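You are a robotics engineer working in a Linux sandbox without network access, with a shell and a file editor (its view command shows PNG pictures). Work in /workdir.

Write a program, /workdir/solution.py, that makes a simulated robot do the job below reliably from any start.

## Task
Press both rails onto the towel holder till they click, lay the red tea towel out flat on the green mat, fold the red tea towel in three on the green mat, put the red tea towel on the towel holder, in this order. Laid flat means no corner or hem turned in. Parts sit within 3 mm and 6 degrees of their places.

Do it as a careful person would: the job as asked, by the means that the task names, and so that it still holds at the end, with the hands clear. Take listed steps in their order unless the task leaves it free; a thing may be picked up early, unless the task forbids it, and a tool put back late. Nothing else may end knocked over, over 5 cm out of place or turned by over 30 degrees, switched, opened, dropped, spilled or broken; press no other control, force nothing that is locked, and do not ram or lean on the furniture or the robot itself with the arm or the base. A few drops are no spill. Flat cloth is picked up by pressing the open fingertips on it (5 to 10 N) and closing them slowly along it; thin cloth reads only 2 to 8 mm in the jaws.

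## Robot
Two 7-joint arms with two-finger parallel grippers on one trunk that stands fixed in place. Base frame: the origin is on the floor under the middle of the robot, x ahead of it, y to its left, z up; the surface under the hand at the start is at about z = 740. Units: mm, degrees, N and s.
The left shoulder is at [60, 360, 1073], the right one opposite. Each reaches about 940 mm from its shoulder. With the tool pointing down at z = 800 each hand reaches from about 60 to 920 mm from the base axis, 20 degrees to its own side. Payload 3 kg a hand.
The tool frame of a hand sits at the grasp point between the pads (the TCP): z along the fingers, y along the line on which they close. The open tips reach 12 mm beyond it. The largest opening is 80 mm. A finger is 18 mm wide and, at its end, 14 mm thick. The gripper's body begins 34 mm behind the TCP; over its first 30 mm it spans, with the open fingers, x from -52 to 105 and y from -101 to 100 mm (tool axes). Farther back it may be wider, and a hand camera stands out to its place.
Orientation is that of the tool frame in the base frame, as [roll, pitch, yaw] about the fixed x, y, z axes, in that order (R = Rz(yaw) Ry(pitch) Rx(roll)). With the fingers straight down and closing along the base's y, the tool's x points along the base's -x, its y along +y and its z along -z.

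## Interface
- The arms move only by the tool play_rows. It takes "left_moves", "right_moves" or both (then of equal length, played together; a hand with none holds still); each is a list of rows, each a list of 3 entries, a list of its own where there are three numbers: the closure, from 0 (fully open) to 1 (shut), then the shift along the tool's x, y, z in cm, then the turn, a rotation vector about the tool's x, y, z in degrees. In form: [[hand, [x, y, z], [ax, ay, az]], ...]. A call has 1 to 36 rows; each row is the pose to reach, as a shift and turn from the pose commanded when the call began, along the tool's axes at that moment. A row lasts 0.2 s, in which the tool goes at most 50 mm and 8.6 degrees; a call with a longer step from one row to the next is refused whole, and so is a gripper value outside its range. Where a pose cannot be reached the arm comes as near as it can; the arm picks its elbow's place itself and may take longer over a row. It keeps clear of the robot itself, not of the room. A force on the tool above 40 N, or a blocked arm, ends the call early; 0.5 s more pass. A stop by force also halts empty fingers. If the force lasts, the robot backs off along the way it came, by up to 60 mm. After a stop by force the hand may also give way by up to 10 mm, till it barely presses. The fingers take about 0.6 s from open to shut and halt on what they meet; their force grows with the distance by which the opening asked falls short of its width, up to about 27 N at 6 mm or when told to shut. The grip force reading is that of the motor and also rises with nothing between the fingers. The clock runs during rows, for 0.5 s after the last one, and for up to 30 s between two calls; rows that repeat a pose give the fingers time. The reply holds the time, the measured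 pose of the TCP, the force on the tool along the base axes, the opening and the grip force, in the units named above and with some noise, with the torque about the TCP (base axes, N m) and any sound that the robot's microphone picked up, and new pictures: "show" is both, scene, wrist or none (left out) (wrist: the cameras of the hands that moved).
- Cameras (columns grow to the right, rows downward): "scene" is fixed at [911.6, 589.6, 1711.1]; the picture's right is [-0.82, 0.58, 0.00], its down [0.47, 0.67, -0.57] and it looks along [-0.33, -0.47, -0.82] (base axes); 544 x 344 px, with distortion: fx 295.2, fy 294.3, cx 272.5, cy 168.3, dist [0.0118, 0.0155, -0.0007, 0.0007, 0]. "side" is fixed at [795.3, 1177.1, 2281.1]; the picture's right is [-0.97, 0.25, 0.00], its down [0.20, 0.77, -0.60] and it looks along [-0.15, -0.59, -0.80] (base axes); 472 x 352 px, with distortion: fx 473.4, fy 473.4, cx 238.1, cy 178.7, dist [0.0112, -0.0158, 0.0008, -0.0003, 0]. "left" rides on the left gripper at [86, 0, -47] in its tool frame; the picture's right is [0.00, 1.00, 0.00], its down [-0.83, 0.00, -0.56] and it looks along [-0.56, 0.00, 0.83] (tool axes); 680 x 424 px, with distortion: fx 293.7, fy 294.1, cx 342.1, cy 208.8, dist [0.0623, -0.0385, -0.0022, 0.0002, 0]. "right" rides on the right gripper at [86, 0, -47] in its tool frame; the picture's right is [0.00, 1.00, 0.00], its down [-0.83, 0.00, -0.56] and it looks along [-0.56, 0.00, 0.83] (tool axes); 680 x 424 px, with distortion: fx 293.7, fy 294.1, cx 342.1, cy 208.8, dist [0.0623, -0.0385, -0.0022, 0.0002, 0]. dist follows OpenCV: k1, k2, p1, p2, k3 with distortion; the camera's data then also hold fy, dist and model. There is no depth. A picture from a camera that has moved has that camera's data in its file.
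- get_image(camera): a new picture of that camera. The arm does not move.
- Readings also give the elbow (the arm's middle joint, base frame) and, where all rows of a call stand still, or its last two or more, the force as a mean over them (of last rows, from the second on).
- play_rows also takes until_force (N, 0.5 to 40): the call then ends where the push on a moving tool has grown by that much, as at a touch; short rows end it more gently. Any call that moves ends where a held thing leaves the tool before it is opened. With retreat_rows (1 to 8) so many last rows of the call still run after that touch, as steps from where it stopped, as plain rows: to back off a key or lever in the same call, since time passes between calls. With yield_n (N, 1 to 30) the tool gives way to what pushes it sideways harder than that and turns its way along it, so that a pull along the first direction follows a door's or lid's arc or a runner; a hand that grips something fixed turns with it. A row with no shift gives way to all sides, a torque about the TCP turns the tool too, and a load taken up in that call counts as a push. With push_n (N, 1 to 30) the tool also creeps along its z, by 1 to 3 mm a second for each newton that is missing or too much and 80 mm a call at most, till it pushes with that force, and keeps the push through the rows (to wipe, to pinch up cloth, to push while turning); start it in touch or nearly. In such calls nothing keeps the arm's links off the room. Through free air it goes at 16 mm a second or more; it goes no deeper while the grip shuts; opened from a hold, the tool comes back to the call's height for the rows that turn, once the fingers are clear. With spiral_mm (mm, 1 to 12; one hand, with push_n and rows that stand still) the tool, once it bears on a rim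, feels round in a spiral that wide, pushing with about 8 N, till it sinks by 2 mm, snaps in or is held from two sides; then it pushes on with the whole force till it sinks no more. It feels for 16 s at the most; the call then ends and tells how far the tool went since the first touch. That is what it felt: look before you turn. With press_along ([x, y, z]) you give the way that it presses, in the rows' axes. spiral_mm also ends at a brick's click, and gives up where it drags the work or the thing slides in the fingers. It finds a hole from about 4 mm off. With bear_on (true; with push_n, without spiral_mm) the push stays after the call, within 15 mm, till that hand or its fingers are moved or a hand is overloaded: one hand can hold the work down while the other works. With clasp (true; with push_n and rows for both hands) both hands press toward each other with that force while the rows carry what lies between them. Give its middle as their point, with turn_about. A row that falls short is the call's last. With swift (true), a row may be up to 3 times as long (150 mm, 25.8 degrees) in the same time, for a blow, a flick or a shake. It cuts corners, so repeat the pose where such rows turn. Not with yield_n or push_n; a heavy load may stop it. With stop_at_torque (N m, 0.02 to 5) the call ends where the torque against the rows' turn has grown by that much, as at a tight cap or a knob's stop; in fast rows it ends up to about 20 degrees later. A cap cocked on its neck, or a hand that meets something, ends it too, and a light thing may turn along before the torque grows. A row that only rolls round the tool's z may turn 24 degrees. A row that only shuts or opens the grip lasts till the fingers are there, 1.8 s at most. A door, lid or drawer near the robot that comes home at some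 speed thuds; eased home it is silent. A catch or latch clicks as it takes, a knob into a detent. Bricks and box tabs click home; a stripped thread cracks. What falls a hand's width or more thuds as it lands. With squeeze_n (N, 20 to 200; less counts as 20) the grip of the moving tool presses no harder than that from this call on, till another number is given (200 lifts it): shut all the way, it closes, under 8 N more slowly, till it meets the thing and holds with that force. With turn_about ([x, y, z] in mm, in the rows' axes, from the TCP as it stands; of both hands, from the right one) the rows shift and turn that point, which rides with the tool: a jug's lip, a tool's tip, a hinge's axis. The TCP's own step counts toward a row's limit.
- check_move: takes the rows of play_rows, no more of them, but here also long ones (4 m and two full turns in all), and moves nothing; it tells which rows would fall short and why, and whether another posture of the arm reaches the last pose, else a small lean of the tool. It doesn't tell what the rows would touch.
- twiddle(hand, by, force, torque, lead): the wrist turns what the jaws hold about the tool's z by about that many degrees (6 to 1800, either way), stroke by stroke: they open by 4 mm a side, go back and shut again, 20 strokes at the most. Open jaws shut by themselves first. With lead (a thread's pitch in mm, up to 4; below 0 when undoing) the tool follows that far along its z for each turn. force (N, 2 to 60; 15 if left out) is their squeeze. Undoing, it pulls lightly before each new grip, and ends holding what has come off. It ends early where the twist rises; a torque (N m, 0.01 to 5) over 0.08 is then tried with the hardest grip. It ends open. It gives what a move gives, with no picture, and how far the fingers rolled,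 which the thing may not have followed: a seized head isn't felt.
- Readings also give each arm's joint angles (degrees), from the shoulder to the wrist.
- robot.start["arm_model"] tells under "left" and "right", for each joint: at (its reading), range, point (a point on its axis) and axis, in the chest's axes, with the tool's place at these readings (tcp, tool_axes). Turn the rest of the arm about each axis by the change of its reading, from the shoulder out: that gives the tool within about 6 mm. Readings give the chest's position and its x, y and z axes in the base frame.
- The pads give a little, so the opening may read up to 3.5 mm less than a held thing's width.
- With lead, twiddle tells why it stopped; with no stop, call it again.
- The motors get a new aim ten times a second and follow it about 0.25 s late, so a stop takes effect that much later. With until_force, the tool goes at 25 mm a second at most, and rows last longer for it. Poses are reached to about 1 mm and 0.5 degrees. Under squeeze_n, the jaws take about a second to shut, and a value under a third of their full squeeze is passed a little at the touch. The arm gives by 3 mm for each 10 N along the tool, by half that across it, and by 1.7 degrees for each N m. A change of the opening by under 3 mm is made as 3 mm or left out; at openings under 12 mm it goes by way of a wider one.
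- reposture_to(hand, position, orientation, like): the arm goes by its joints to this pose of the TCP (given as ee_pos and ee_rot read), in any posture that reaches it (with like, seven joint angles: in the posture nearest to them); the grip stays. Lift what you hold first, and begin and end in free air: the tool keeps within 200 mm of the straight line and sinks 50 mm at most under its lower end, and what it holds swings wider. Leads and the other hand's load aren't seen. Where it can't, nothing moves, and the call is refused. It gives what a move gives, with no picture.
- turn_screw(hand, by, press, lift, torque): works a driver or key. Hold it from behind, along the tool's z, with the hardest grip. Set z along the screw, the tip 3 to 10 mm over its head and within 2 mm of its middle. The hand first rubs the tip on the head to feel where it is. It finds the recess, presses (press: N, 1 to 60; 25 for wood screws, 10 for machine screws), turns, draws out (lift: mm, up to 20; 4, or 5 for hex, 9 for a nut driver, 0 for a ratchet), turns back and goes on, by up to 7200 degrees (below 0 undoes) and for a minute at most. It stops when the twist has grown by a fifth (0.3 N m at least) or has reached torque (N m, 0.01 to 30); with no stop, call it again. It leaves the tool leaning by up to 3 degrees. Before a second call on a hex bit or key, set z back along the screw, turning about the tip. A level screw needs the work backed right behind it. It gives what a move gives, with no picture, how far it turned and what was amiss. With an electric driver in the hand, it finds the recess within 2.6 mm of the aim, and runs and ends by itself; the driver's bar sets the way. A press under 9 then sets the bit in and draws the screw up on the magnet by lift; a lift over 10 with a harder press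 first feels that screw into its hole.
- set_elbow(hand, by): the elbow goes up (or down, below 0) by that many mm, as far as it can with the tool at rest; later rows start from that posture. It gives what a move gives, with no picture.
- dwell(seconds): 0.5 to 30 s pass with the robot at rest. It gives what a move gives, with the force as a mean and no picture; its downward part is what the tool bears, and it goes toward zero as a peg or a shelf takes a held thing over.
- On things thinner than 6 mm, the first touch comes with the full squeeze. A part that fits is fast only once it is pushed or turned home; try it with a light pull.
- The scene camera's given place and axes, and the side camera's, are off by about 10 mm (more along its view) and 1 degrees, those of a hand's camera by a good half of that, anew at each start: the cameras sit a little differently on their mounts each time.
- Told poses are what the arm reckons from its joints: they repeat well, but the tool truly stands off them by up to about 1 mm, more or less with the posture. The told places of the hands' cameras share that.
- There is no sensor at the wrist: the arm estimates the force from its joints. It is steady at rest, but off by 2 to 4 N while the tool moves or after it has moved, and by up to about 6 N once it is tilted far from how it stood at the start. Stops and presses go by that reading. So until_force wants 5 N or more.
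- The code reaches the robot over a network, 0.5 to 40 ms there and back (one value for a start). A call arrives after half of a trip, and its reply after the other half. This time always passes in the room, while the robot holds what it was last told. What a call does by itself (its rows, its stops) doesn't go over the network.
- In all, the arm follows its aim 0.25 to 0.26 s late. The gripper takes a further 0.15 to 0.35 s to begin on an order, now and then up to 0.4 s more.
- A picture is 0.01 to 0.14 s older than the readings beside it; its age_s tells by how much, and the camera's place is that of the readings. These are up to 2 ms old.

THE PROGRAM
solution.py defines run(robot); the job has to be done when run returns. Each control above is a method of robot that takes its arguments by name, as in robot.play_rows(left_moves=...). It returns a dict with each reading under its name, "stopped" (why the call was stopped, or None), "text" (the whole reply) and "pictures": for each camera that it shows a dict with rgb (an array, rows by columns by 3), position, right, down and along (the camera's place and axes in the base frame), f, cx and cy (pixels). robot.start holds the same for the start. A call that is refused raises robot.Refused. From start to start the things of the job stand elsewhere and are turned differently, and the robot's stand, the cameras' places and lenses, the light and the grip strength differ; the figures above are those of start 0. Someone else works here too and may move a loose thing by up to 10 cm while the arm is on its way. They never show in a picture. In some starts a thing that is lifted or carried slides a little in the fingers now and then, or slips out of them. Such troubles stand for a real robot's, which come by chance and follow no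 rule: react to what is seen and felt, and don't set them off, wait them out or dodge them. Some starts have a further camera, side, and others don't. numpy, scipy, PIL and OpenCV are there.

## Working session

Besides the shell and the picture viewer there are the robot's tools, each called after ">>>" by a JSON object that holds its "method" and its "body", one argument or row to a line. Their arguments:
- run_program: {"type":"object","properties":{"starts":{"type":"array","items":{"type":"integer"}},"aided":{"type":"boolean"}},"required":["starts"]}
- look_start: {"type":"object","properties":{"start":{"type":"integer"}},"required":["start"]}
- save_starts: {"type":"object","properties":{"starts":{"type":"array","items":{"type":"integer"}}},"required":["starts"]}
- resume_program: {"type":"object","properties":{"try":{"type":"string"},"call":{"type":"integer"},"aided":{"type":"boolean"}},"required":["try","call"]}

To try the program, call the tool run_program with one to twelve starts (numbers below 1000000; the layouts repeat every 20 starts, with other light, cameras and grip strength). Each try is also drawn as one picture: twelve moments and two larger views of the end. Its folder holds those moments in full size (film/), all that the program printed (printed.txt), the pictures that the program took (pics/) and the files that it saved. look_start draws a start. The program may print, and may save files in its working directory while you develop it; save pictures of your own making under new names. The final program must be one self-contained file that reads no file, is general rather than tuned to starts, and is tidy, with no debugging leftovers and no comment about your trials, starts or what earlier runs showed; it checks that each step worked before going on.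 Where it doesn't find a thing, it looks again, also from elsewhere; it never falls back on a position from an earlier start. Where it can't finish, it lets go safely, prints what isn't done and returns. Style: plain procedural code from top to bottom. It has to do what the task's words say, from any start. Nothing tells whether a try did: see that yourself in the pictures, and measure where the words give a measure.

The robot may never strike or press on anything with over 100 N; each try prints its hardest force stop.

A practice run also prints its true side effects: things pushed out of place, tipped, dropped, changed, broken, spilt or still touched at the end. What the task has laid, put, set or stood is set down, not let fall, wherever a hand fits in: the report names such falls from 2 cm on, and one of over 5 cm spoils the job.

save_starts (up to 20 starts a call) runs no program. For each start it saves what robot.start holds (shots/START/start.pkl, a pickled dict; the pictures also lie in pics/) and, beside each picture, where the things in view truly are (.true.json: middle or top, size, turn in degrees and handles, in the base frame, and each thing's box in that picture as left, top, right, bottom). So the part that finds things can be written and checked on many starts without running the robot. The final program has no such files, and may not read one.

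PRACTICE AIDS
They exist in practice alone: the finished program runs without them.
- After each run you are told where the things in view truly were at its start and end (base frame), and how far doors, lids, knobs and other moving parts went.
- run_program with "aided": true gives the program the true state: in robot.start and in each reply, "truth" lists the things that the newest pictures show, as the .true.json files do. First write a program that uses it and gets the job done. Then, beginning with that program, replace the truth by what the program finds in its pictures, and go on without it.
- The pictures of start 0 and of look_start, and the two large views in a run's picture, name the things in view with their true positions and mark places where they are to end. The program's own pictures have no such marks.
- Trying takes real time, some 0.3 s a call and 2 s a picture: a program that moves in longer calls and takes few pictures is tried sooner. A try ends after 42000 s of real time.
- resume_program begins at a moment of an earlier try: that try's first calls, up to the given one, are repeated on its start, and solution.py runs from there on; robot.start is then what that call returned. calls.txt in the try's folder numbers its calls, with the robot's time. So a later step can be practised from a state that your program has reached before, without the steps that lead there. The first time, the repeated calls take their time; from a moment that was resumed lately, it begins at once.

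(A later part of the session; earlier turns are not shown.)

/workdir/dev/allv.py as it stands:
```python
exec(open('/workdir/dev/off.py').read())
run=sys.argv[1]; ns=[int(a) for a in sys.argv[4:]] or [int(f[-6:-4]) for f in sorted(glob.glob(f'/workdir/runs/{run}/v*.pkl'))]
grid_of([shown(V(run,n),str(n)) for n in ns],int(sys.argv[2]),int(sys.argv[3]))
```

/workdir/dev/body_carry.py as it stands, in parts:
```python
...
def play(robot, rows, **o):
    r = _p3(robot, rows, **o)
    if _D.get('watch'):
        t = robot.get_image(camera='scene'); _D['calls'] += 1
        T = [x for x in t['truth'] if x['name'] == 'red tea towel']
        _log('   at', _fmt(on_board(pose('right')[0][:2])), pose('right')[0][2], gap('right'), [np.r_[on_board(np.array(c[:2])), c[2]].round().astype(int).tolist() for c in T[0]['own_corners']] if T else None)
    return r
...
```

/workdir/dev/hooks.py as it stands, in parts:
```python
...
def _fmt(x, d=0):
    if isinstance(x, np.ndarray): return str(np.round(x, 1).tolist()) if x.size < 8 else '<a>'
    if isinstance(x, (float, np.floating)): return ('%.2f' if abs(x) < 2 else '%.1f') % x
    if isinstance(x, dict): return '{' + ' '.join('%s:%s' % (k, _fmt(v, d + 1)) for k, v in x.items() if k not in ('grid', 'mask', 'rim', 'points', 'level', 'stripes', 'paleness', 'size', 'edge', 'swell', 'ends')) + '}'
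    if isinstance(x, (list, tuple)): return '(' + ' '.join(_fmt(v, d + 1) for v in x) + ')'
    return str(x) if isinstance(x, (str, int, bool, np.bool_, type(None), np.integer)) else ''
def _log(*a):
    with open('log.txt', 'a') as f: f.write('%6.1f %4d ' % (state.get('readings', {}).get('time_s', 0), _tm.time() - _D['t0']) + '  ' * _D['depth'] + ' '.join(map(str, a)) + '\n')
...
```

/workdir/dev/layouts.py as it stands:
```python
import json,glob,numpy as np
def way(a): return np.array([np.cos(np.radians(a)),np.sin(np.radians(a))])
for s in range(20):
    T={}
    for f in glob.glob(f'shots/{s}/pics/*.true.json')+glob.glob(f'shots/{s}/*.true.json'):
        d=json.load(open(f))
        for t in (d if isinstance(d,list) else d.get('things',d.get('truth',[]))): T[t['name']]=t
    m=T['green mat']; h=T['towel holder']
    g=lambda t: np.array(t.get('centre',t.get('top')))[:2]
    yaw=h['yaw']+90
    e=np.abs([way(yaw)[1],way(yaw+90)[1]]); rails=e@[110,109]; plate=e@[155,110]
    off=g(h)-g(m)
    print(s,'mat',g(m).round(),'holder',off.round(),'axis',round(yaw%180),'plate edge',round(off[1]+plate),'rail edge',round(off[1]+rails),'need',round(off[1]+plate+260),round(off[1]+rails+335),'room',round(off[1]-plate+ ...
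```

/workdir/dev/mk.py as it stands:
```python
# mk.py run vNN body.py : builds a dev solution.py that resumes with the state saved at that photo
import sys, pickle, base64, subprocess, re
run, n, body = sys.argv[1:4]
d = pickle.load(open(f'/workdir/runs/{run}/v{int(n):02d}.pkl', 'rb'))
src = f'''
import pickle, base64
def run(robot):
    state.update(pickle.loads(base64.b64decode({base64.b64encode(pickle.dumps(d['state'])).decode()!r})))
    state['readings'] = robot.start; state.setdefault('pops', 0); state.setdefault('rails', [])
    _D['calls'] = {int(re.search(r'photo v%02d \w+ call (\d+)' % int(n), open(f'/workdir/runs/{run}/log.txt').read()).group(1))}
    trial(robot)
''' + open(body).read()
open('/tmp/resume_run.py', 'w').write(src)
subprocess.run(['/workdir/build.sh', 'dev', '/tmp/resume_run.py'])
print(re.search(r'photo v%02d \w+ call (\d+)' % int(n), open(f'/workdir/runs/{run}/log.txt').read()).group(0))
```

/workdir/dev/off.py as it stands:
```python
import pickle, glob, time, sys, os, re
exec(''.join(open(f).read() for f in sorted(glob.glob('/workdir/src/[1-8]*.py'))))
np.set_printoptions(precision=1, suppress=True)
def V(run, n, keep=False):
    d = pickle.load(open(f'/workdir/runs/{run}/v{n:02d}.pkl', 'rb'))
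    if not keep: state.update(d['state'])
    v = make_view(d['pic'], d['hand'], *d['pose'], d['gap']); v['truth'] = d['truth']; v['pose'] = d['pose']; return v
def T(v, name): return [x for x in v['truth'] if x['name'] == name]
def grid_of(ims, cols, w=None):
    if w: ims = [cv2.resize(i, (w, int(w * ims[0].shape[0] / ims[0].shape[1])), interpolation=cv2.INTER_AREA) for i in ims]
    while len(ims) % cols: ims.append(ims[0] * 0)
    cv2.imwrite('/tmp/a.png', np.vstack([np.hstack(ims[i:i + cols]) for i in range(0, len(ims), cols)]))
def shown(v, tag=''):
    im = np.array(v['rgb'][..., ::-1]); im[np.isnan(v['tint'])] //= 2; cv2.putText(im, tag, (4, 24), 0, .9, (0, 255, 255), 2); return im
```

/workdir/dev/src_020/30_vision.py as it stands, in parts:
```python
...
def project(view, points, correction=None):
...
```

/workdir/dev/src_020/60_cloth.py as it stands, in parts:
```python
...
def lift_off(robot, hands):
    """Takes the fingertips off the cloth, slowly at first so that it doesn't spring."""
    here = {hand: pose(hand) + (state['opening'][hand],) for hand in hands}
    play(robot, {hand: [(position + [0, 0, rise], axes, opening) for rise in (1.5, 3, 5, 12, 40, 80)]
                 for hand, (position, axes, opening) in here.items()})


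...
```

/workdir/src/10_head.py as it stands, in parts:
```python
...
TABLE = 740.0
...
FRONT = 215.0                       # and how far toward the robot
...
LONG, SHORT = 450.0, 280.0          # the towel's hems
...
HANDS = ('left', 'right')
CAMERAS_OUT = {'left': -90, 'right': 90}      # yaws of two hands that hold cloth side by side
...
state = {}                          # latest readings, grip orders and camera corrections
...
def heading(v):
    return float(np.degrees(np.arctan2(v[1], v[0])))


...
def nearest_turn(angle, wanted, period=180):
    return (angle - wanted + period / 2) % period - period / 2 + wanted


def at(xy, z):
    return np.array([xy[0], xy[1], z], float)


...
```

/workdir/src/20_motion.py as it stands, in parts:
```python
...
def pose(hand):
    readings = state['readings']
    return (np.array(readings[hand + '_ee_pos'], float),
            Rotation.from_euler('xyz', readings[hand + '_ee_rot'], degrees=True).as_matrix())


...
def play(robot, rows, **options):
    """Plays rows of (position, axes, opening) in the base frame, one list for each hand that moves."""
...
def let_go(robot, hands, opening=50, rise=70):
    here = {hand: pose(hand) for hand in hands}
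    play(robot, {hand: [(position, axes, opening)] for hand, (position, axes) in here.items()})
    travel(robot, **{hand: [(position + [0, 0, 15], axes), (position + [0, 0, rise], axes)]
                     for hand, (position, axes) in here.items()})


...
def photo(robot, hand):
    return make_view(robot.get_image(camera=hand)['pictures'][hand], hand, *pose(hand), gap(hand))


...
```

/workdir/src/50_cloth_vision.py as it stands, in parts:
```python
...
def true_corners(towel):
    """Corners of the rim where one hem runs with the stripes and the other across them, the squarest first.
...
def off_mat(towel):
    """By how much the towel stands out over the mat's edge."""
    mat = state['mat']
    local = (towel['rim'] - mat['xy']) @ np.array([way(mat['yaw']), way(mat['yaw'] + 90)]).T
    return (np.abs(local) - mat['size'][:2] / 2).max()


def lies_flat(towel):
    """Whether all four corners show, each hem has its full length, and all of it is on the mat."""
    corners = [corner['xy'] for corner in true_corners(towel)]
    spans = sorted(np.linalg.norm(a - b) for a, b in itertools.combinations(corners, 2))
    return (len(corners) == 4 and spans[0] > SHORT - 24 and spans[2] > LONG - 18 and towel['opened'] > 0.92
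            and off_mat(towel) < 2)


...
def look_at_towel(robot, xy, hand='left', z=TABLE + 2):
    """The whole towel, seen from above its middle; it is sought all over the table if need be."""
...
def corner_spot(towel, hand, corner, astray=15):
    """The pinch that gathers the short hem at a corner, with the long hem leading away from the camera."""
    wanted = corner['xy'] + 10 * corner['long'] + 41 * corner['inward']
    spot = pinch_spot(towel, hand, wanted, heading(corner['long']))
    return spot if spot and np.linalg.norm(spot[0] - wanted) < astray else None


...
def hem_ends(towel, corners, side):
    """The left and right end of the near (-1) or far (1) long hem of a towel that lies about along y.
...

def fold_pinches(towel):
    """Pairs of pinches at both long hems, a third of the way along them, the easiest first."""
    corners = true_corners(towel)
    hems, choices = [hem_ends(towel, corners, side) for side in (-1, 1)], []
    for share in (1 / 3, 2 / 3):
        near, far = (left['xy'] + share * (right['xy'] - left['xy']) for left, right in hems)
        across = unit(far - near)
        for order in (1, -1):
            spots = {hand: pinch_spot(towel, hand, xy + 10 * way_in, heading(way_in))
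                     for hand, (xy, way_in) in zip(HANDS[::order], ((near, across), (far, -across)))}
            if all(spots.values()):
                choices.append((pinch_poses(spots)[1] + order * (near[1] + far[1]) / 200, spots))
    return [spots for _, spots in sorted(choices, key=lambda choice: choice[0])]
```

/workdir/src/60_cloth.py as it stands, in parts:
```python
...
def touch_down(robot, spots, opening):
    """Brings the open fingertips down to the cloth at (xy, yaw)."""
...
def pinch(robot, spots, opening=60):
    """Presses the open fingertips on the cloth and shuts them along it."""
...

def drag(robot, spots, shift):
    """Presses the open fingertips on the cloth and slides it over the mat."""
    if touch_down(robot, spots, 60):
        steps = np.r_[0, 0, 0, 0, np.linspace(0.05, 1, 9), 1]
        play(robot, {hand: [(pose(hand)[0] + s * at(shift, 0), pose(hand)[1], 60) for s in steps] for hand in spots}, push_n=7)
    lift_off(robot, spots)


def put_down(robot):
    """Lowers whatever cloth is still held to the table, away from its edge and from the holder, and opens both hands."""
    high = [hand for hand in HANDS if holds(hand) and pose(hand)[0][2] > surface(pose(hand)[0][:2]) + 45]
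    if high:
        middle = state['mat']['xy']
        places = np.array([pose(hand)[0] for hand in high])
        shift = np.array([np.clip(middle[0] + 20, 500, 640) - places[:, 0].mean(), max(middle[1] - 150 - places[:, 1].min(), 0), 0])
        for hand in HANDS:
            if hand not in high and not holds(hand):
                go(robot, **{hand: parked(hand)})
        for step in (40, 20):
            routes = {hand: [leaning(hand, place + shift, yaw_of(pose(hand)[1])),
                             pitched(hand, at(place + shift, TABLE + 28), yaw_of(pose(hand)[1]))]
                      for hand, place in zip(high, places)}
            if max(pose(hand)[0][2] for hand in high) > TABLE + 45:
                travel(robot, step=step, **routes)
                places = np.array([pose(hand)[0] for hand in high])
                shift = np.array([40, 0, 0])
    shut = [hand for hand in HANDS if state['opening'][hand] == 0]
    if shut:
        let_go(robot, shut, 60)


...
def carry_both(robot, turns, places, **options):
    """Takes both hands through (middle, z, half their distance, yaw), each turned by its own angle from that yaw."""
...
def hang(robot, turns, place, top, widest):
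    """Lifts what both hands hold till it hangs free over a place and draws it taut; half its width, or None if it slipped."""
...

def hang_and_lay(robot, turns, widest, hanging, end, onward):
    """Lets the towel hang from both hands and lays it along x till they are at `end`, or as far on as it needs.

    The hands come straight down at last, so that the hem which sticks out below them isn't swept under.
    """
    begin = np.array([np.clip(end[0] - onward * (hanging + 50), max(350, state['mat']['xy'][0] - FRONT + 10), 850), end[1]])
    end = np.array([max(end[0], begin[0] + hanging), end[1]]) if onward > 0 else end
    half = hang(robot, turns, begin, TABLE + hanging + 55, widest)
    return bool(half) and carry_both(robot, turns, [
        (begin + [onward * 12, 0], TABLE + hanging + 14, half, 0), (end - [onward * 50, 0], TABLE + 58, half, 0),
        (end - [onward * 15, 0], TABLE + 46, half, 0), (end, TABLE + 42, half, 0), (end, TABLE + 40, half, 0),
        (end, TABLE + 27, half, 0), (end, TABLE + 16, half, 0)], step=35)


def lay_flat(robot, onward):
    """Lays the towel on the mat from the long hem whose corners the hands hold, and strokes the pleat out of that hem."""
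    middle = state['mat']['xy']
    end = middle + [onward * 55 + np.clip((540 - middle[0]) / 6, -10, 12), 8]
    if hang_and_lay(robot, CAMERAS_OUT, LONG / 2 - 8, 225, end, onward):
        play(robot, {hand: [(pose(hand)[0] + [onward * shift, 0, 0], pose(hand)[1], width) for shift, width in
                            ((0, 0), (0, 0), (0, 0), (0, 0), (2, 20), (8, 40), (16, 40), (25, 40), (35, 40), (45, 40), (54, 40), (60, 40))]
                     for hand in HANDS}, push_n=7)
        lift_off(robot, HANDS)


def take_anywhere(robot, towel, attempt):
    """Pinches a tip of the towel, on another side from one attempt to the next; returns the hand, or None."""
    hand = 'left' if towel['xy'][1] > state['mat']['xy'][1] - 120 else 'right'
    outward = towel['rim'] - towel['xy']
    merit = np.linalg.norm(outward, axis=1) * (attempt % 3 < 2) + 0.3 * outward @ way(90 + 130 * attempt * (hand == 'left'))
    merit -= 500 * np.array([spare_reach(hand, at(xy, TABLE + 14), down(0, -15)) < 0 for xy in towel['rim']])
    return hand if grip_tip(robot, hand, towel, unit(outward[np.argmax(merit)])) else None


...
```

View /tmp/a.png

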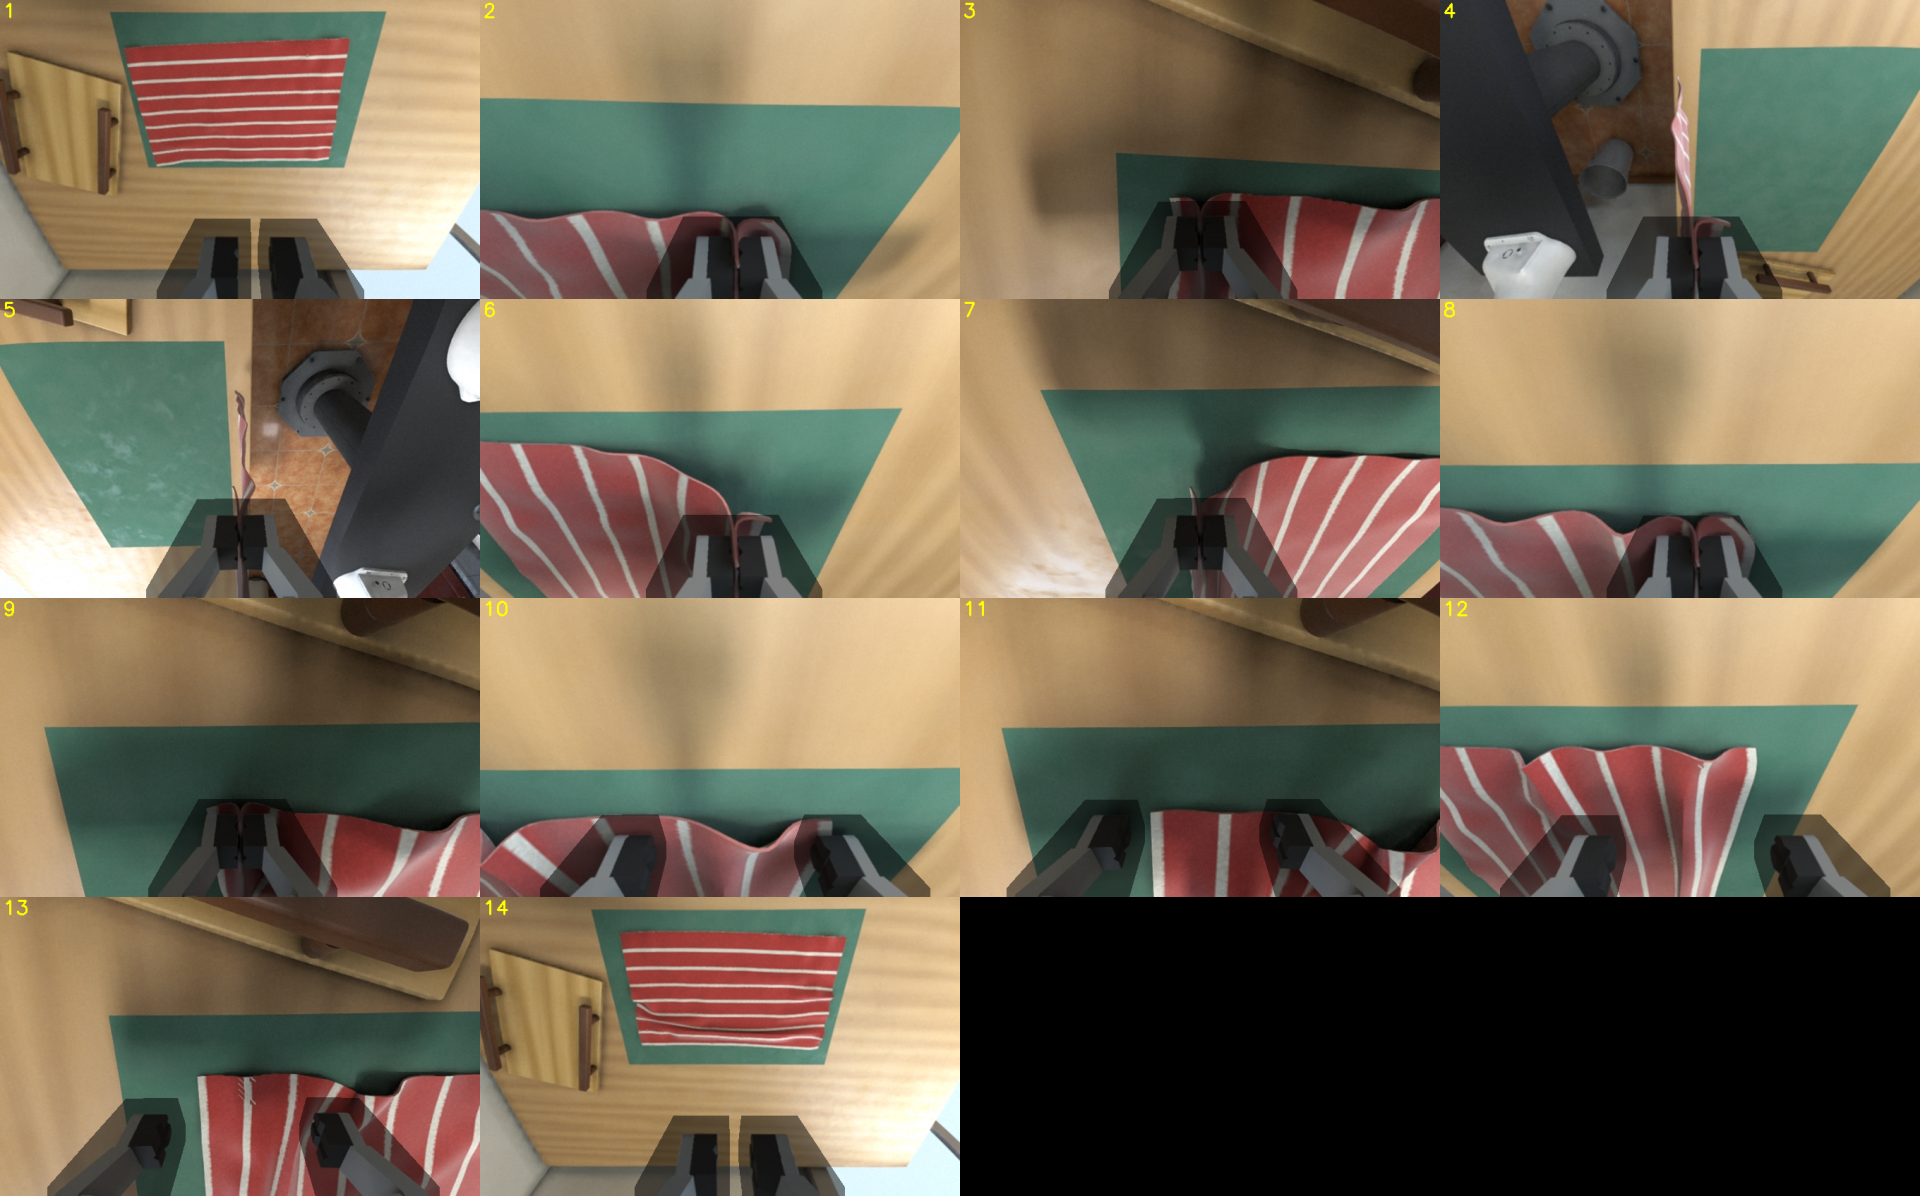

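```bash
cd /workdir; sed -n '/^def trial/,/^# ======== dev/p' runs/039_start14/solution.py | cut -c1-220; cut -c1-200 runs/041_start14/log.txt; python3 dev/allv.py 041_start14 4 480; cp /tmp/a.png /tmp/c.png; python3 dev/allv.py 039_start14 5 380
```

```text
def trial(robot):
    for side, opening, beyond, roll, force in ((1, 80, 4, 1.5, 8), (-1, 50, 5, 1.5, 8), (1, 64, 16, 1.5, 8)):
        towel = look_at_towel(robot, np.array([632., -124]))
        plough(robot, hem_ends(towel, true_corners(towel), side), opening, beyond, roll, force, side)
    towel = look_at_towel(robot, np.array([632., -124]))
TRACE = 'survey look_at_holder take_bar mount_rail stand_up draw_from_wall slide_holder pull_plan look_at_towel choose_hem pinch grip_tip grip_corner take_other_end hang_and_trail hang hang_and_lay open_out lay_flat fold


# ======== development hooks (not part of the final program)
 253.8    0 > look_at_towel ([632.0, -110.0])
 255.0    4   photo v01 left call 117 0.98 [[763, 105, 741], [493, 92, 741], [510, -350, 741], [783, -335, 744]]
 255.0    5 < look_at_towel {xy:[632.4, -125.0] opened:0.93 cut_off:False} w 13.5 14.0
 255.0    5 > pinch ({left:([717.5, 88.8] -88.7) right:([744.6, -328.1] 93.9)} 56)
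 266.8  100   ! call 120 {'push_n': 8} l [718.5, 87.4, 753.8] F[-2.4, 1.5, 8.2] w2.5 r [746.4, -324.7, 756.2] F[0.9, 0.8, 8.4] w2.8 miss 2  []
 267.7  113 < pinch True w 2.5 2.8
 267.7  113 TAG pinched [717.2, 87.7, 760.2] [744.8, -325.2, 763.5] 2.5 2.8
 267.7  115 photo v02 left call 122 0.87 [[731, 107, 750], [514, 94, 741], [532, -350, 741], [762, -337, 741]]
 267.7  117 photo v03 right call 123 0.87 [[731, 107, 750], [514, 94, 741], [532, -350, 741], [762, -337, 741]]
 267.7  117 > hang ({left:-90 right:90} [428.0, -100.0] 1017.0 217.0)
 272.6  170   ! call 125 {'until_force': 5} l [428.2, 112.5, 1017.5] F[0.3, -1.9, -1.3] w2.5 r [427.7, -313.0, 1017.7] F[1.2, 1.8, 0.3] w2.8 miss 5 stopped in row 3 (left hand): the force on the tool 
 272.6  170 < hang 209.8 w 2.5 2.8
 272.6  170 half 209.75014688596573
 272.6  170 TAG hanging [428.2, 112.5, 1017.5] [427.7, -313.0, 1017.7] 2.5 2.8
 272.6  171 photo v04 left call 126 0.09 [[443, 124, 1005], [418, 129, 798], [440, -303, 781], [432, -316, 983]]
 272.6  173 photo v05 right call 127 0.09 [[443, 124, 1004], [420, 130, 798], [436, -304, 781], [432, -316, 983]]
 272.6  175 peek p01 hanging call 128 w 2.5 2.8 0.1 [[443, 124, 1005], [423, 129, 797], [433, -304, 780], [432, -316, 983]]
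 276.3  211 TAG high [699.7, 109.6, 802.6] [700.6, -310.3, 803.7] 2.5 2.8
 276.3  212 photo v06 left call 130 0.79 [[715, 123, 789], [509, 133, 741], [493, -310, 741], [706, -313, 769]]
 276.3  214 photo v07 right call 131 0.79 [[715, 123, 789], [509, 133, 741], [493, -310, 741], [707, -313, 769]]
 276.3  215 peek p02 high call 132 w 2.5 2.8 0.79 [[715, 123, 789], [509, 133, 741], [493, -310, 741], [707, -313, 769]]
 277.7  230 TAG down [700.1, 109.1, 756.1] [700.7, -308.8, 757.5] 2.5 2.8
 277.7  232 photo v08 left call 134 0.82 [[715, 126, 743], [508, 130, 741], [493, -311, 741], [718, -318, 741]]
 277.7  233 photo v09 right call 135 0.82 [[715, 126, 743], [508, 130, 741], [493, -311, 741], [718, -318, 741]]
 280.3  257 TAG open [700.5, 110.2, 754.5] [700.0, -309.1, 756.4] 69.5 70.2
 280.3  258 photo v10 left call 137 0.89 [[741, 123, 741], [496, 125, 741], [488, -316, 741], [725, -318, 743]]
 280.3  260 photo v11 right call 138 0.89 [[741, 123, 741], [496, 125, 741], [488, -316, 741], [725, -318, 743]]
 281.3  267 TAG up [700.3, 108.8, 805.1] [699.9, -309.3, 805.5] 69.5 70.2
 281.3  268 photo v12 left call 140 0.9 [[741, 123, 741], [496, 125, 741], [488, -316, 741], [732, -315, 742]]
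 281.3  269 photo v13 right call 141 0.9 [[741, 123, 741], [496, 125, 741], [488, -316, 741], [732, -315, 742]]
 281.3  269 > look_at_towel ([632.0, -110.0])
 285.9  282   photo v14 left call 143 0.9 [[741, 123, 741], [496, 125, 741], [488, -316, 741], [732, -315, 742]]
 285.9  283 < look_at_towel {xy:[607.7, -96.2] opened:0.83 cut_off:False} w 14.5 14.2
```

View /tmp/c.png

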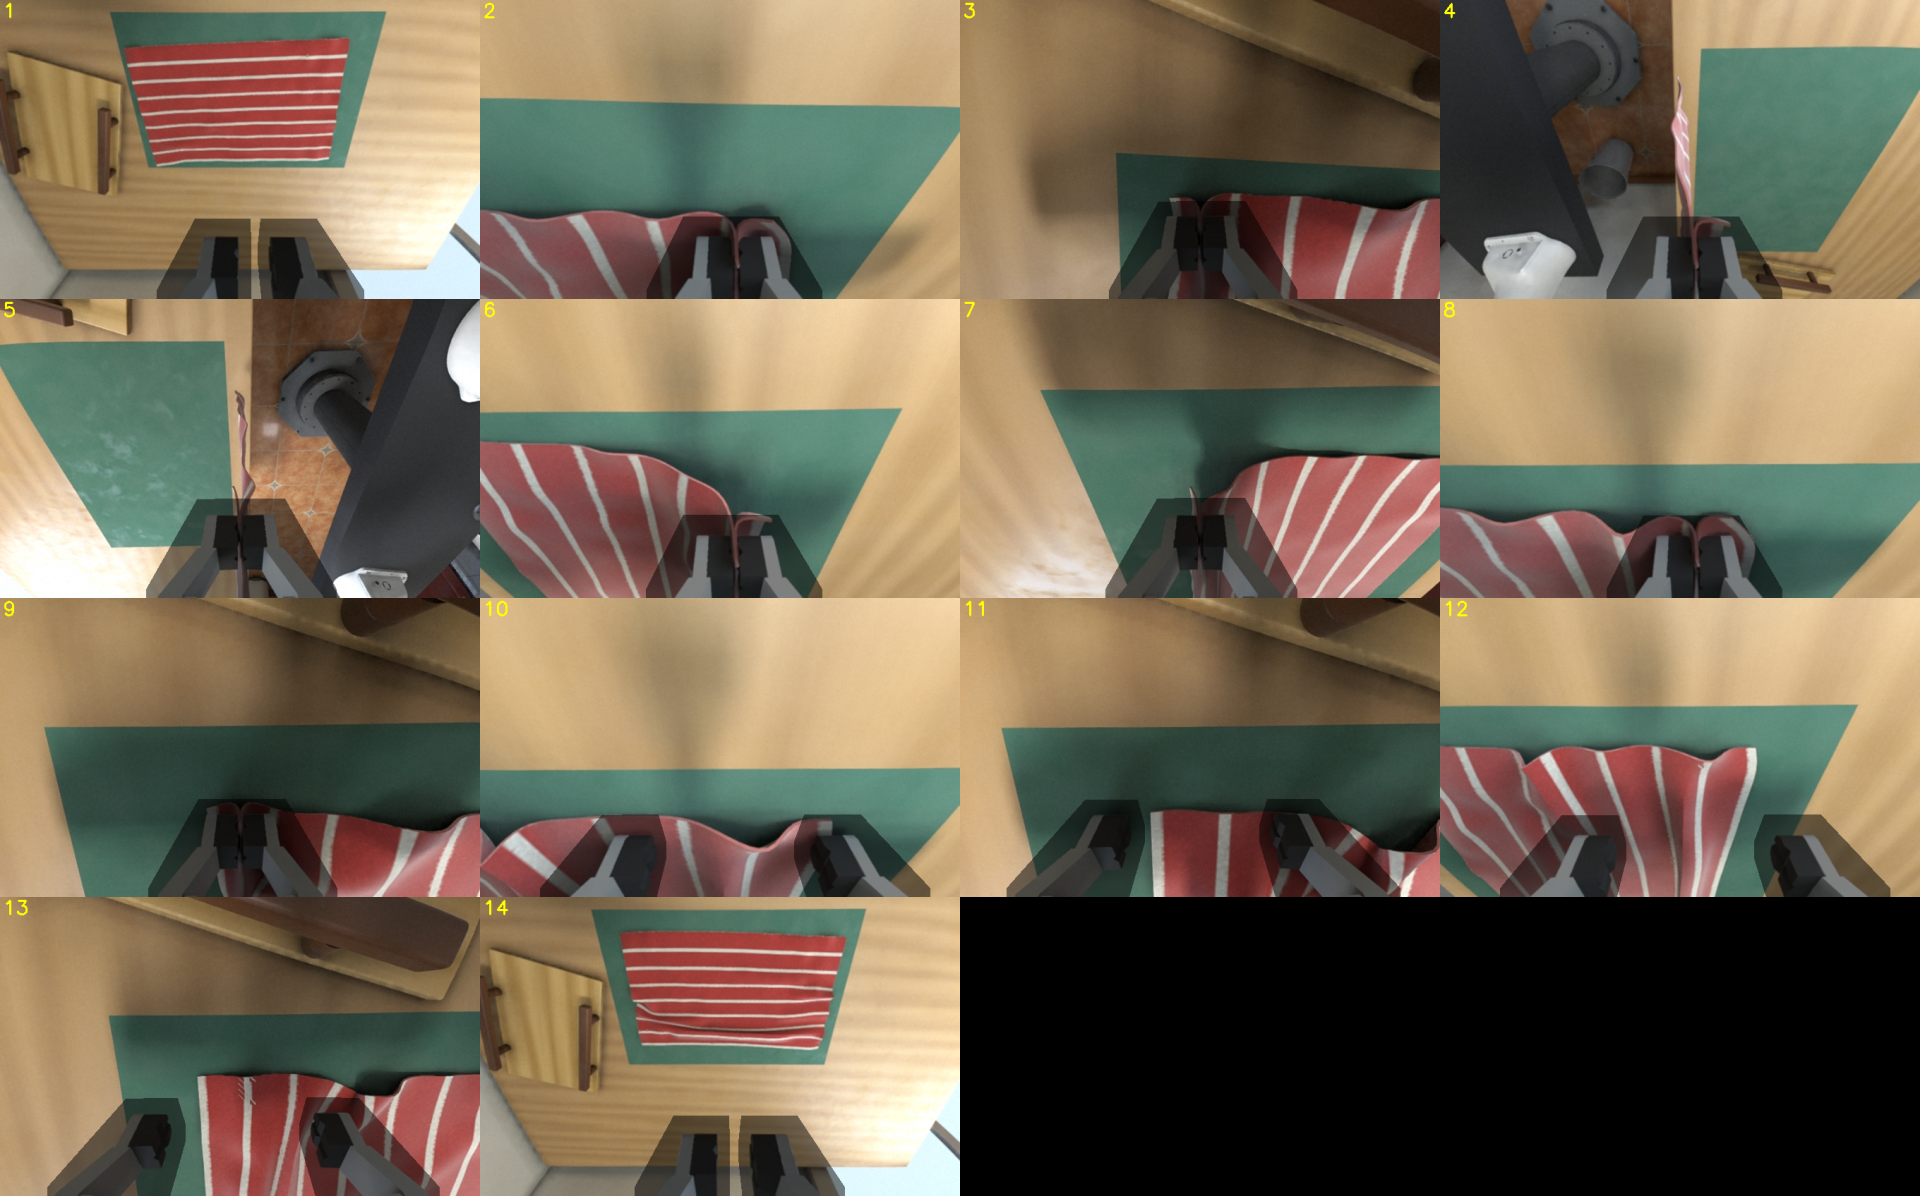

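```bash
cd /workdir; python3 dev/layouts.py 2>/dev/null | head -24; python3 - <<'E'
import re
p='/workdir/src/60_cloth.py'; s=open(p).read()
a=s.index('def drag('); b=s.index('def put_down(')
s=s[:a]+'''def draw_hem(robot, ends, shifts):
    """Presses the open fingertips on both ends of a long hem and slides them over the mat, which pulls ridges out."""
    across = nearest_turn(heading(ends[0]['xy'] - ends[1]['xy']) - 90, 0)
    if touch_down(robot, {hand: (end['xy'] + 55 * end['long'] + 12 * end['inward'], across) for hand, end in zip(HANDS, ends)}, 60):
        steps = np.r_[0, 0, 0, 0, np.linspace(0.05, 1, 9), 1]
        play(robot, {hand: [(pose(hand)[0] + s * at(shift, 0), pose(hand)[1], 60) for s in steps]
                     for hand, shift in zip(HANDS, shifts)}, push_n=7)
    lift_off(robot, HANDS)


'''+s[b:]
a=s.index('def hang_and_lay('); b=s.index('def take_anywhere(')
s=s[:a]+'''def hang_and_lay(robot, turns, widest, hanging, end, onward):
    """Lets the towel hang from both hands and lays it along x till they are at `end`, or as far on as it needs.

    The hands come straight down at last, so that the hem which sticks out below them isn't swept under.
    """
    begin = np.array([np.clip(end[0] - onward * (hanging + 40), max(350, state['mat']['xy'][0] - FRONT + 10), 850), end[1]])
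    end = np.array([max(end[0], begin[0] + hanging - 20), end[1]]) if onward > 0 else end
    half = hang(robot, turns, begin, TABLE + hanging + 55, widest)
    return bool(half) and carry_both(robot, turns, [
        (begin + [onward * 12, 0], TABLE + hanging + 12, half, 0), (end + [onward * BACK, 0], TABLE + 62, half, 0),
        (end + [onward * BACK, 0], TABLE + 58, half, 0), (end + [onward * BACK, 0], TABLE + 50, half, 0),
        (end + [onward * BACK / 2, 0], TABLE + 36, half, 0),
        (end, TABLE + 24, half, 0), (end, TABLE + 16, half, 0)], step=35)


def lay_flat(robot, onward):
    """Lays the towel on the mat from the long hem whose corners the hands hold."""
    middle = state['mat']['xy']
    end = middle + [onward * 55 + np.clip((540 - middle[0]) / 6, -10, 12), 8]
    if hang_and_lay(robot, CAMERAS_OUT, LONG / 2 - 8, 225, end, onward):
        let_go(robot, HANDS, 70)


'''+s[b:]
open(p,'w').write(s)
p='/workdir/src/50_cloth_vision.py'; s=open(p).read()
a=s.index('def fold_pinches(')
s=s[:a]+'''def hem_to_draw(towel):
    """The long hem with true corners that lies farthest inside its place on the mat, and the shifts for its ends; else None."""
    mat, corners, choices = state['mat'], true_corners(towel), []
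    for side in (-1, 1):
        ends = hem_ends(towel, corners, side)
        span = np.linalg.norm(ends[0]['xy'] - ends[1]['xy'])
        places = [mat['xy'] + side * (SHORT / 2 + 5) * way(mat['yaw']) + end * span / 2 * way(mat['yaw'] + 90) for end in (1, -1)]
        shifts = [place - end['xy'] for place, end in zip(places, ends)]
        if span > LONG - 25 and max(end['misfit'] for end in ends) < 30:
            choices.append((side * (shifts[0][0] + shifts[1][0]) / 2, ends, shifts))
    best = max(choices, key=lambda choice: choice[0], default=None)
    return best[1:] if best and best[0] > 8 else None


'''+s[a:]
open(p,'w').write(s)
E
cat > dev/body_lay.py <<'E'
_hl = hang_and_lay
def hang_and_lay(robot, *a):
    r = _hl(robot, *a); photo(robot, 'left'); photo(robot, 'right'); return r
def trial(robot):
    global BACK
    towel = look_at_towel(robot, np.array([632., -110]))
    for side, BACK in ((1, 0), (-1, 0), (1, 10), (-1, 10)):
        spots = {hand: corner_spot(towel, hand, end, 70) for hand, end in zip(HANDS, hem_ends(towel, true_corners(towel), side))}
        if pinch(robot, spots, 56): lay_flat(robot, side)
        put_down(robot)
        towel = look_at_towel(robot, np.array([632., -110]))
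        _log('FLAT', lies_flat(towel), off_mat(towel), towel['opened'], len(true_corners(towel)))
        plan_ = hem_to_draw(towel)
        _log('DRAW', _fmt(plan_))
        if plan_: draw_hem(robot, *plan_)
        towel = look_at_towel(robot, np.array([632., -110]))
        _log('FLAT', lies_flat(towel), off_mat(towel), towel['opened'], len(true_corners(towel)))
E
cat > dev/lays.py <<'E'
exec(open('/workdir/dev/off.py').read())
run=sys.argv[1]; rows=[]
for k in range((len(glob.glob(f'/workdir/runs/{run}/v*.pkl'))-1)//4):
    a,b,c,d=(np.array(V(run,2+4*k+j)['rgb'][...,::-1]) for j in range(4))
    rows.append(np.hstack([a[170:424,190:490],b[170:424,190:490],c[0:254,150:530],d[0:254,150:530]]))
grid_of(rows,1)
E
python3 dev/mk.py 016_start14 04 dev/body_lay.py
```

```text
0 mat [470.  -5.] holder [   6. -330.] axis 40 plate edge -146 rail edge -176 need 114 159 room 132
1 mat [620.  45.] holder [  24. -248.] axis 141 plate edge -65 rail edge -94 need 195 241 room 215
2 mat [570. -55.] holder [ -26. -308.] axis 91 plate edge -151 rail edge -196 need 109 139 room 181
3 mat [470.  45.] holder [ -19. -290.] axis 174 plate edge -164 rail edge -170 need 96 165 room 230
4 mat [ 470. -105.] holder [  33. -332.] axis 163 plate edge -181 rail edge -196 need 79 139 room 163
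5 mat [520. -55.] holder [   7. -333.] axis 86 plate edge -171 rail edge -216 need 89 119 room 151
6 mat [ 620. -105.] holder [  -1. -270.] axis 97 plate edge -103 rail edge -148 need 157 187 room 209
7 mat [570.  45.] holder [  13. -349.] axis 150 plate edge -176 rail edge -200 need 84 135 room 124
8 mat [ 620. -105.] holder [ -19. -277.] axis 174 plate edge -151 rail edge -157 need 109 178 room 243
9 mat [ 470. -105.] holder [  31. -276.] axis 19 plate edge -122 rail edge -137 need 138 198 room 216
10 mat [520. -55.] holder [  17. -385.] axis 123 plate edge -195 rail edge -233 need 65 102 room 71
11 mat [ 470. -105.] holder [ -14. -345.] axis 69 plate edge -161 rail edge -203 need 99 132 room 117
12 mat [470.  45.] holder [  92. -386.] axis 56 plate edge -196 rail edge -234 need 64 101 room 70
13 mat [520.  -5.] holder [   4. -311.] axis 75 plate edge -133 rail edge -177 need 127 158 room 157
14 mat [ 620. -105.] holder [  73. -291.] axis 163 plate edge -140 rail edge -155 need 120 180 room 204
15 mat [470.  -5.] holder [ -21. -410.] axis 176 plate edge -289 rail edge -294 need -29 41 room 115
16 mat [ 470. -105.] holder [ -24. -409.] axis 178 plate edge -294 rail edge -296 need -34 39 room 122
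17 mat [ 470. -105.] holder [  78. -363.] axis 98 plate edge -194 rail edge -239 need 66 96 room 114
18 mat [420. -55.] holder [  29. -325.] axis 61 plate edge -136 rail edge -176 need 124 159 room 132
19 mat [570. -55.] holder [ 117. -408.] axis 28 plate edge -238 rail edge -260 need 22 75 room 68
1502 solution.py
photo v04 left call 115
```

>>> {"method": "resume_program", "body": {
  "try": "016_start14",
  "call": 115,
  "aided": true
}}

```text
start 14: the program ran to its end; ended at 416 s after 74 calls; force stops 0; side effects: none; picture: runs/044_start14/film.png
truly, at the start (base frame, mm): towel holder middle [693.0, -396.0, 754.0], turned -107.0 degrees; side rail middle [682.0, -431.0, 778.0], turned -107.0 degrees; side rail middle [703.0, -362.0, 778.0], turned -107.0 degrees; red tea towel middle [539.0, 270.0, 762.0], its own corners [[579.0, 259.0, 742.0], [608.0, 164.0, 769.0], [431.0, 311.0, 743.0], [599.0, 388.0, 751.0]], 24% lying open; green mat top [620.0, -105.0, 740.0], turned -90.0 degrees; towel holder top [693.0, -396.0, 754.0], turned -107.0 degrees
truly, at the end (base frame, mm): towel holder middle [694.0, -518.0, 754.0], turned -107.0 degrees; side rail middle [665.0, -614.0, 778.0], turned -107.0 degrees; side rail middle [723.0, -422.0, 778.0], turned -107.0 degrees; red tea towel middle [639.0, -98.0, 742.0], its own corners [[777.0, 118.0, 741.0], [528.0, 109.0, 757.0], [496.0, -312.0, 741.0], [765.0, -324.0, 743.0]], 98% lying open; green mat top [620.0, -105.0, 740.0], turned -90.0 degrees; towel holder top [694.0, -518.0, 754.0], turned -107.0 degrees
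```

```bash
cd /workdir; grep -E 'FLAT|DRAW|!|photo|Error' runs/044_start14/log.txt | cut -c1-260; python3 dev/lays.py 044_start14
```

```text
 255.0    5   photo v01 left call 117 0.98 [[763, 105, 741], [493, 92, 741], [510, -350, 741], [783, -335, 744]]
 266.1   79   ! call 120 {'push_n': 8} l [718.3, 84.3, 753.9] F[-1.6, 0.8, 7.6] w2.5 r [736.7, -325.2, 756.3] F[0.6, -0.1, 8.8] w2.5 miss 2  []
 271.9  147       ! call 123 {'until_force': 5} l [414.8, 114.0, 1020.1] F[0.8, -2.3, -0.9] w2.5 r [415.7, -308.3, 1020.9] F[0.8, 2.1, 0.2] w2.5 miss 6 stopped in row 4 (right hand): the force on the tool changed by as much as was asked; the  []
 276.1  196     photo v02 left call 125 0.85 [[682, 130, 747], [474, 125, 741], [470, -317, 741], [700, -315, 742]]
 276.1  197     photo v03 right call 126 0.85 [[682, 130, 747], [474, 125, 741], [470, -317, 741], [700, -315, 742]]
 282.8  234   photo v04 left call 130 0.87 [[696, 134, 741], [468, 124, 741], [471, -316, 741], [720, -305, 744]]
 282.8  234 FLAT False -16.636435155050236 0.8432857142857143 3
 282.8  234 DRAW None
 284.0  238   photo v05 left call 132 0.87 [[696, 134, 741], [468, 124, 741], [471, -316, 741], [720, -305, 744]]
 284.0  238 FLAT False -16.647044633481897 0.843 3
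 295.9  336   ! call 135 {'push_n': 8} l [512.9, 113.7, 753.8] F[-1.4, 1.8, 11.5] w2.8 r [513.2, -298.7, 756.1] F[0.4, -1.5, 8.9] w2.8 miss 2  []
 305.9  423     photo v06 left call 140 0.75 [[737, 130, 741], [542, 106, 741], [540, -326, 741], [753, -306, 744]]
 305.9  424     photo v07 right call 141 0.75 [[737, 130, 741], [542, 106, 741], [540, -327, 741], [753, -306, 744]]
 314.0  460   photo v08 left call 145 0.84 [[737, 130, 741], [544, 108, 741], [497, -317, 741], [753, -306, 744]]
 314.0  460 FLAT False -17.76208405077554 0.7859107142857142 4
 314.0  460 DRAW (({xy:[545.2, 129.2] long:[0.2, -1.0] inward:[1.0, 0.2] misfit:18.5 white:True} {xy:[498.4, -318.7] long:[0.1, 1.0] inward:[1.0, -0.1] misfit:5.2 white:False}) ([-71.0, -9.7] [-22.5, -12.1]))
 321.8  505 ! call 148 {'push_n': 7} l [498.0, 66.6, 754.5] F[1.3, 1.5, 4.2] w60.2 r [491.4, -276.0, 754.1] F[2.7, 0.8, 8.6] w60.0 miss 1  []
 326.6  529   photo v09 left call 151 0.88 [[652, 155, 741], [470, 107, 741], [471, -325, 741], [741, -271, 744]]
 326.6  529 FLAT False -0.38359149618403876 0.8369464285714285 3
 338.8  606   ! call 154 {'push_n': 8} l [621.9, 117.4, 754.0] F[-0.3, 0.6, 8.2] w2.5 r [695.4, -265.8, 756.3] F[1.6, -0.9, 7.6] w2.8 miss 2  []
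 344.3  662       ! call 157 {'until_force': 5} l [415.6, 107.9, 1020.6] F[-0.4, -2.2, -1.4] w2.5 r [415.6, -302.4, 1019.9] F[1.1, 1.6, 1.1] w2.5 miss 12 stopped in row 4 (left hand): the force on the tool changed by as much as was asked; the c []
 348.7  712     photo v10 left call 159 0.8 [[699, 130, 741], [504, 126, 763], [479, -310, 741], [700, -311, 744]]
 348.7  713     photo v11 right call 160 0.8 [[699, 130, 741], [504, 126, 763], [479, -310, 741], [700, -311, 743]]
 355.6  749   photo v12 left call 164 0.86 [[730, 127, 741], [520, 134, 763], [474, -302, 741], [724, -310, 744]]
 355.6  749 FLAT False -7.789991973483268 0.8013392857142857 3
 355.6  749 DRAW (({xy:[522.6, 135.8] long:[-0.3, -1.0] inward:[1.0, -0.3] misfit:13.8 white:False} {xy:[474.6, -302.9] long:[0.1, 1.0] inward:[1.0, -0.1] misfit:1.17 white:False}) ([-48.4, -20.7] [1.3, -23.4]))
 363.5  789 ! call 167 {'push_n': 7} l [472.1, 58.9, 754.1] F[1.4, 0.1, 8.1] w60.2 r [491.9, -271.0, 754.8] F[0.3, 1.3, 5.9] w59.8 miss 2  []
 369.3  814   photo v13 left call 170 0.94 [[722, 129, 743], [474, 105, 756], [475, -326, 741], [725, -310, 744]]
 369.3  814 FLAT False -3.363494418740146 0.9024642857142857 3
 379.6  872   ! call 173 {'push_n': 8} l [500.5, 90.6, 754.0] F[0.6, 0.8, 7.6] w2.5 r [517.3, -309.2, 756.2] F[2.0, 0.1, 7.1] w2.5 miss 2  []
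 385.4  924       ! call 176 {'until_force': 5} l [819.2, 113.0, 1020.9] F[0.0, -0.4, -1.0] w2.5 r [819.6, -305.4, 1020.7] F[2.3, 1.1, -0.8] w2.5 miss 9 stopped in row 4 (right hand): the force on the tool changed by as much as was asked; the  []
 389.8  969     photo v14 left call 178 0.77 [[729, 144, 741], [537, 117, 756], [541, -320, 741], [745, -300, 744]]
 389.8  970     photo v15 right call 179 0.77 [[729, 144, 741], [536, 117, 756], [541, -320, 741], [745, -300, 744]]
 401.8 1040   photo v16 left call 183 0.87 [[729, 145, 741], [504, 116, 755], [508, -312, 741], [745, -298, 745]]
 401.8 1040 FLAT False -7.802789902858649 0.83125 3
 401.8 1040 DRAW (({xy:[719.4, 140.6] long:[0.2, -1.0] inward:[-1.0, -0.2] misfit:8.5 white:False} {xy:[743.9, -298.3] long:[0.0, 1.0] inward:[-1.0, 0.0] misfit:1.22 white:True}) ([44.9, -25.4] [21.9, -26.1]))
 410.2 1084 ! call 186 {'push_n': 7} l [762.9, 58.0, 753.8] F[-1.6, 2.4, 7.0] w60.0 r [755.9, -268.9, 754.4] F[0.4, 0.5, 5.4] w59.8 miss 2  []
 415.6 1105   photo v17 left call 189 0.98 [[777, 118, 741], [528, 109, 757], [496, -312, 741], [765, -324, 743]]
 415.6 1106 FLAT False -10.990008041663742 0.9305714285714286 3
```

View /tmp/a.png

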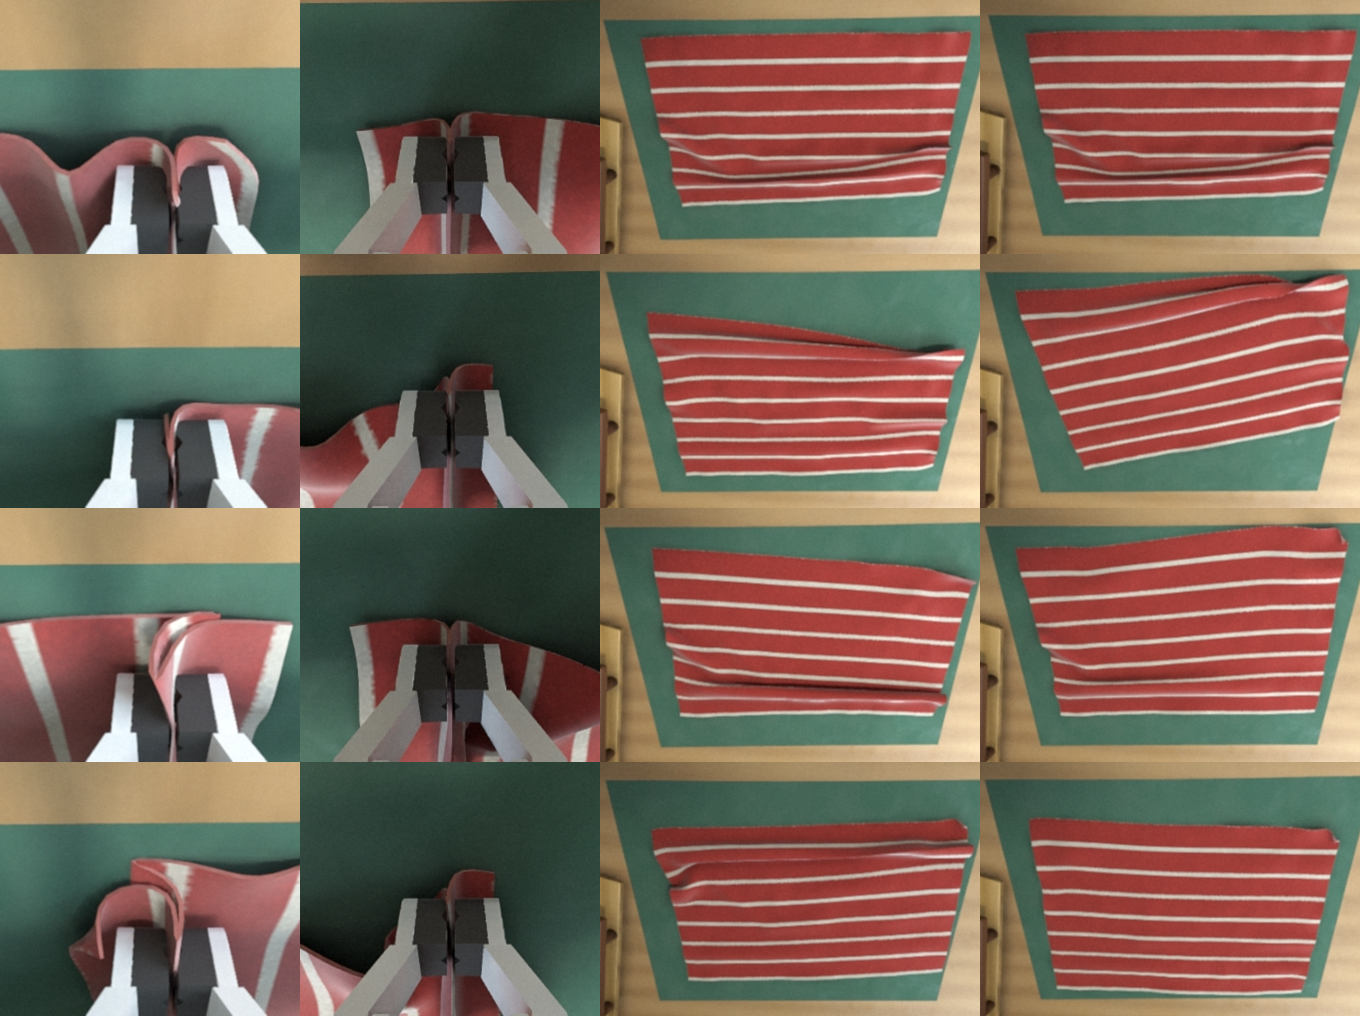

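```bash
cd /workdir; cat > /tmp/z.py <<'E'
exec(open('/workdir/dev/off.py').read())
ims=[]
for n in (5,8,9,12,13,16,17):
    v=V('044_start14',n); c=np.array(T(v,'red tea towel')[0]['own_corners'][1]); u,w=project(v,c)[0].astype(int)
    im=cv2.copyMakeBorder(np.array(v['rgb'][...,::-1]),100,100,100,100,0)[w+100-30:w+100+60,u+100-80:u+100+30]
    im=cv2.resize(im,None,fx=4,fy=4,interpolation=cv2.INTER_CUBIC); cv2.putText(im,str(n),(4,24),0,.9,(0,255,255),2); ims.append(im)
for n in (6,14):
    v=V('044_start14',n); ims.append(cv2.resize(np.array(v['rgb'][...,::-1])[244:424,230:450],(440,360)))
grid_of(ims,3)
E
python3 /tmp/z.py
```

```text
(no output)
```

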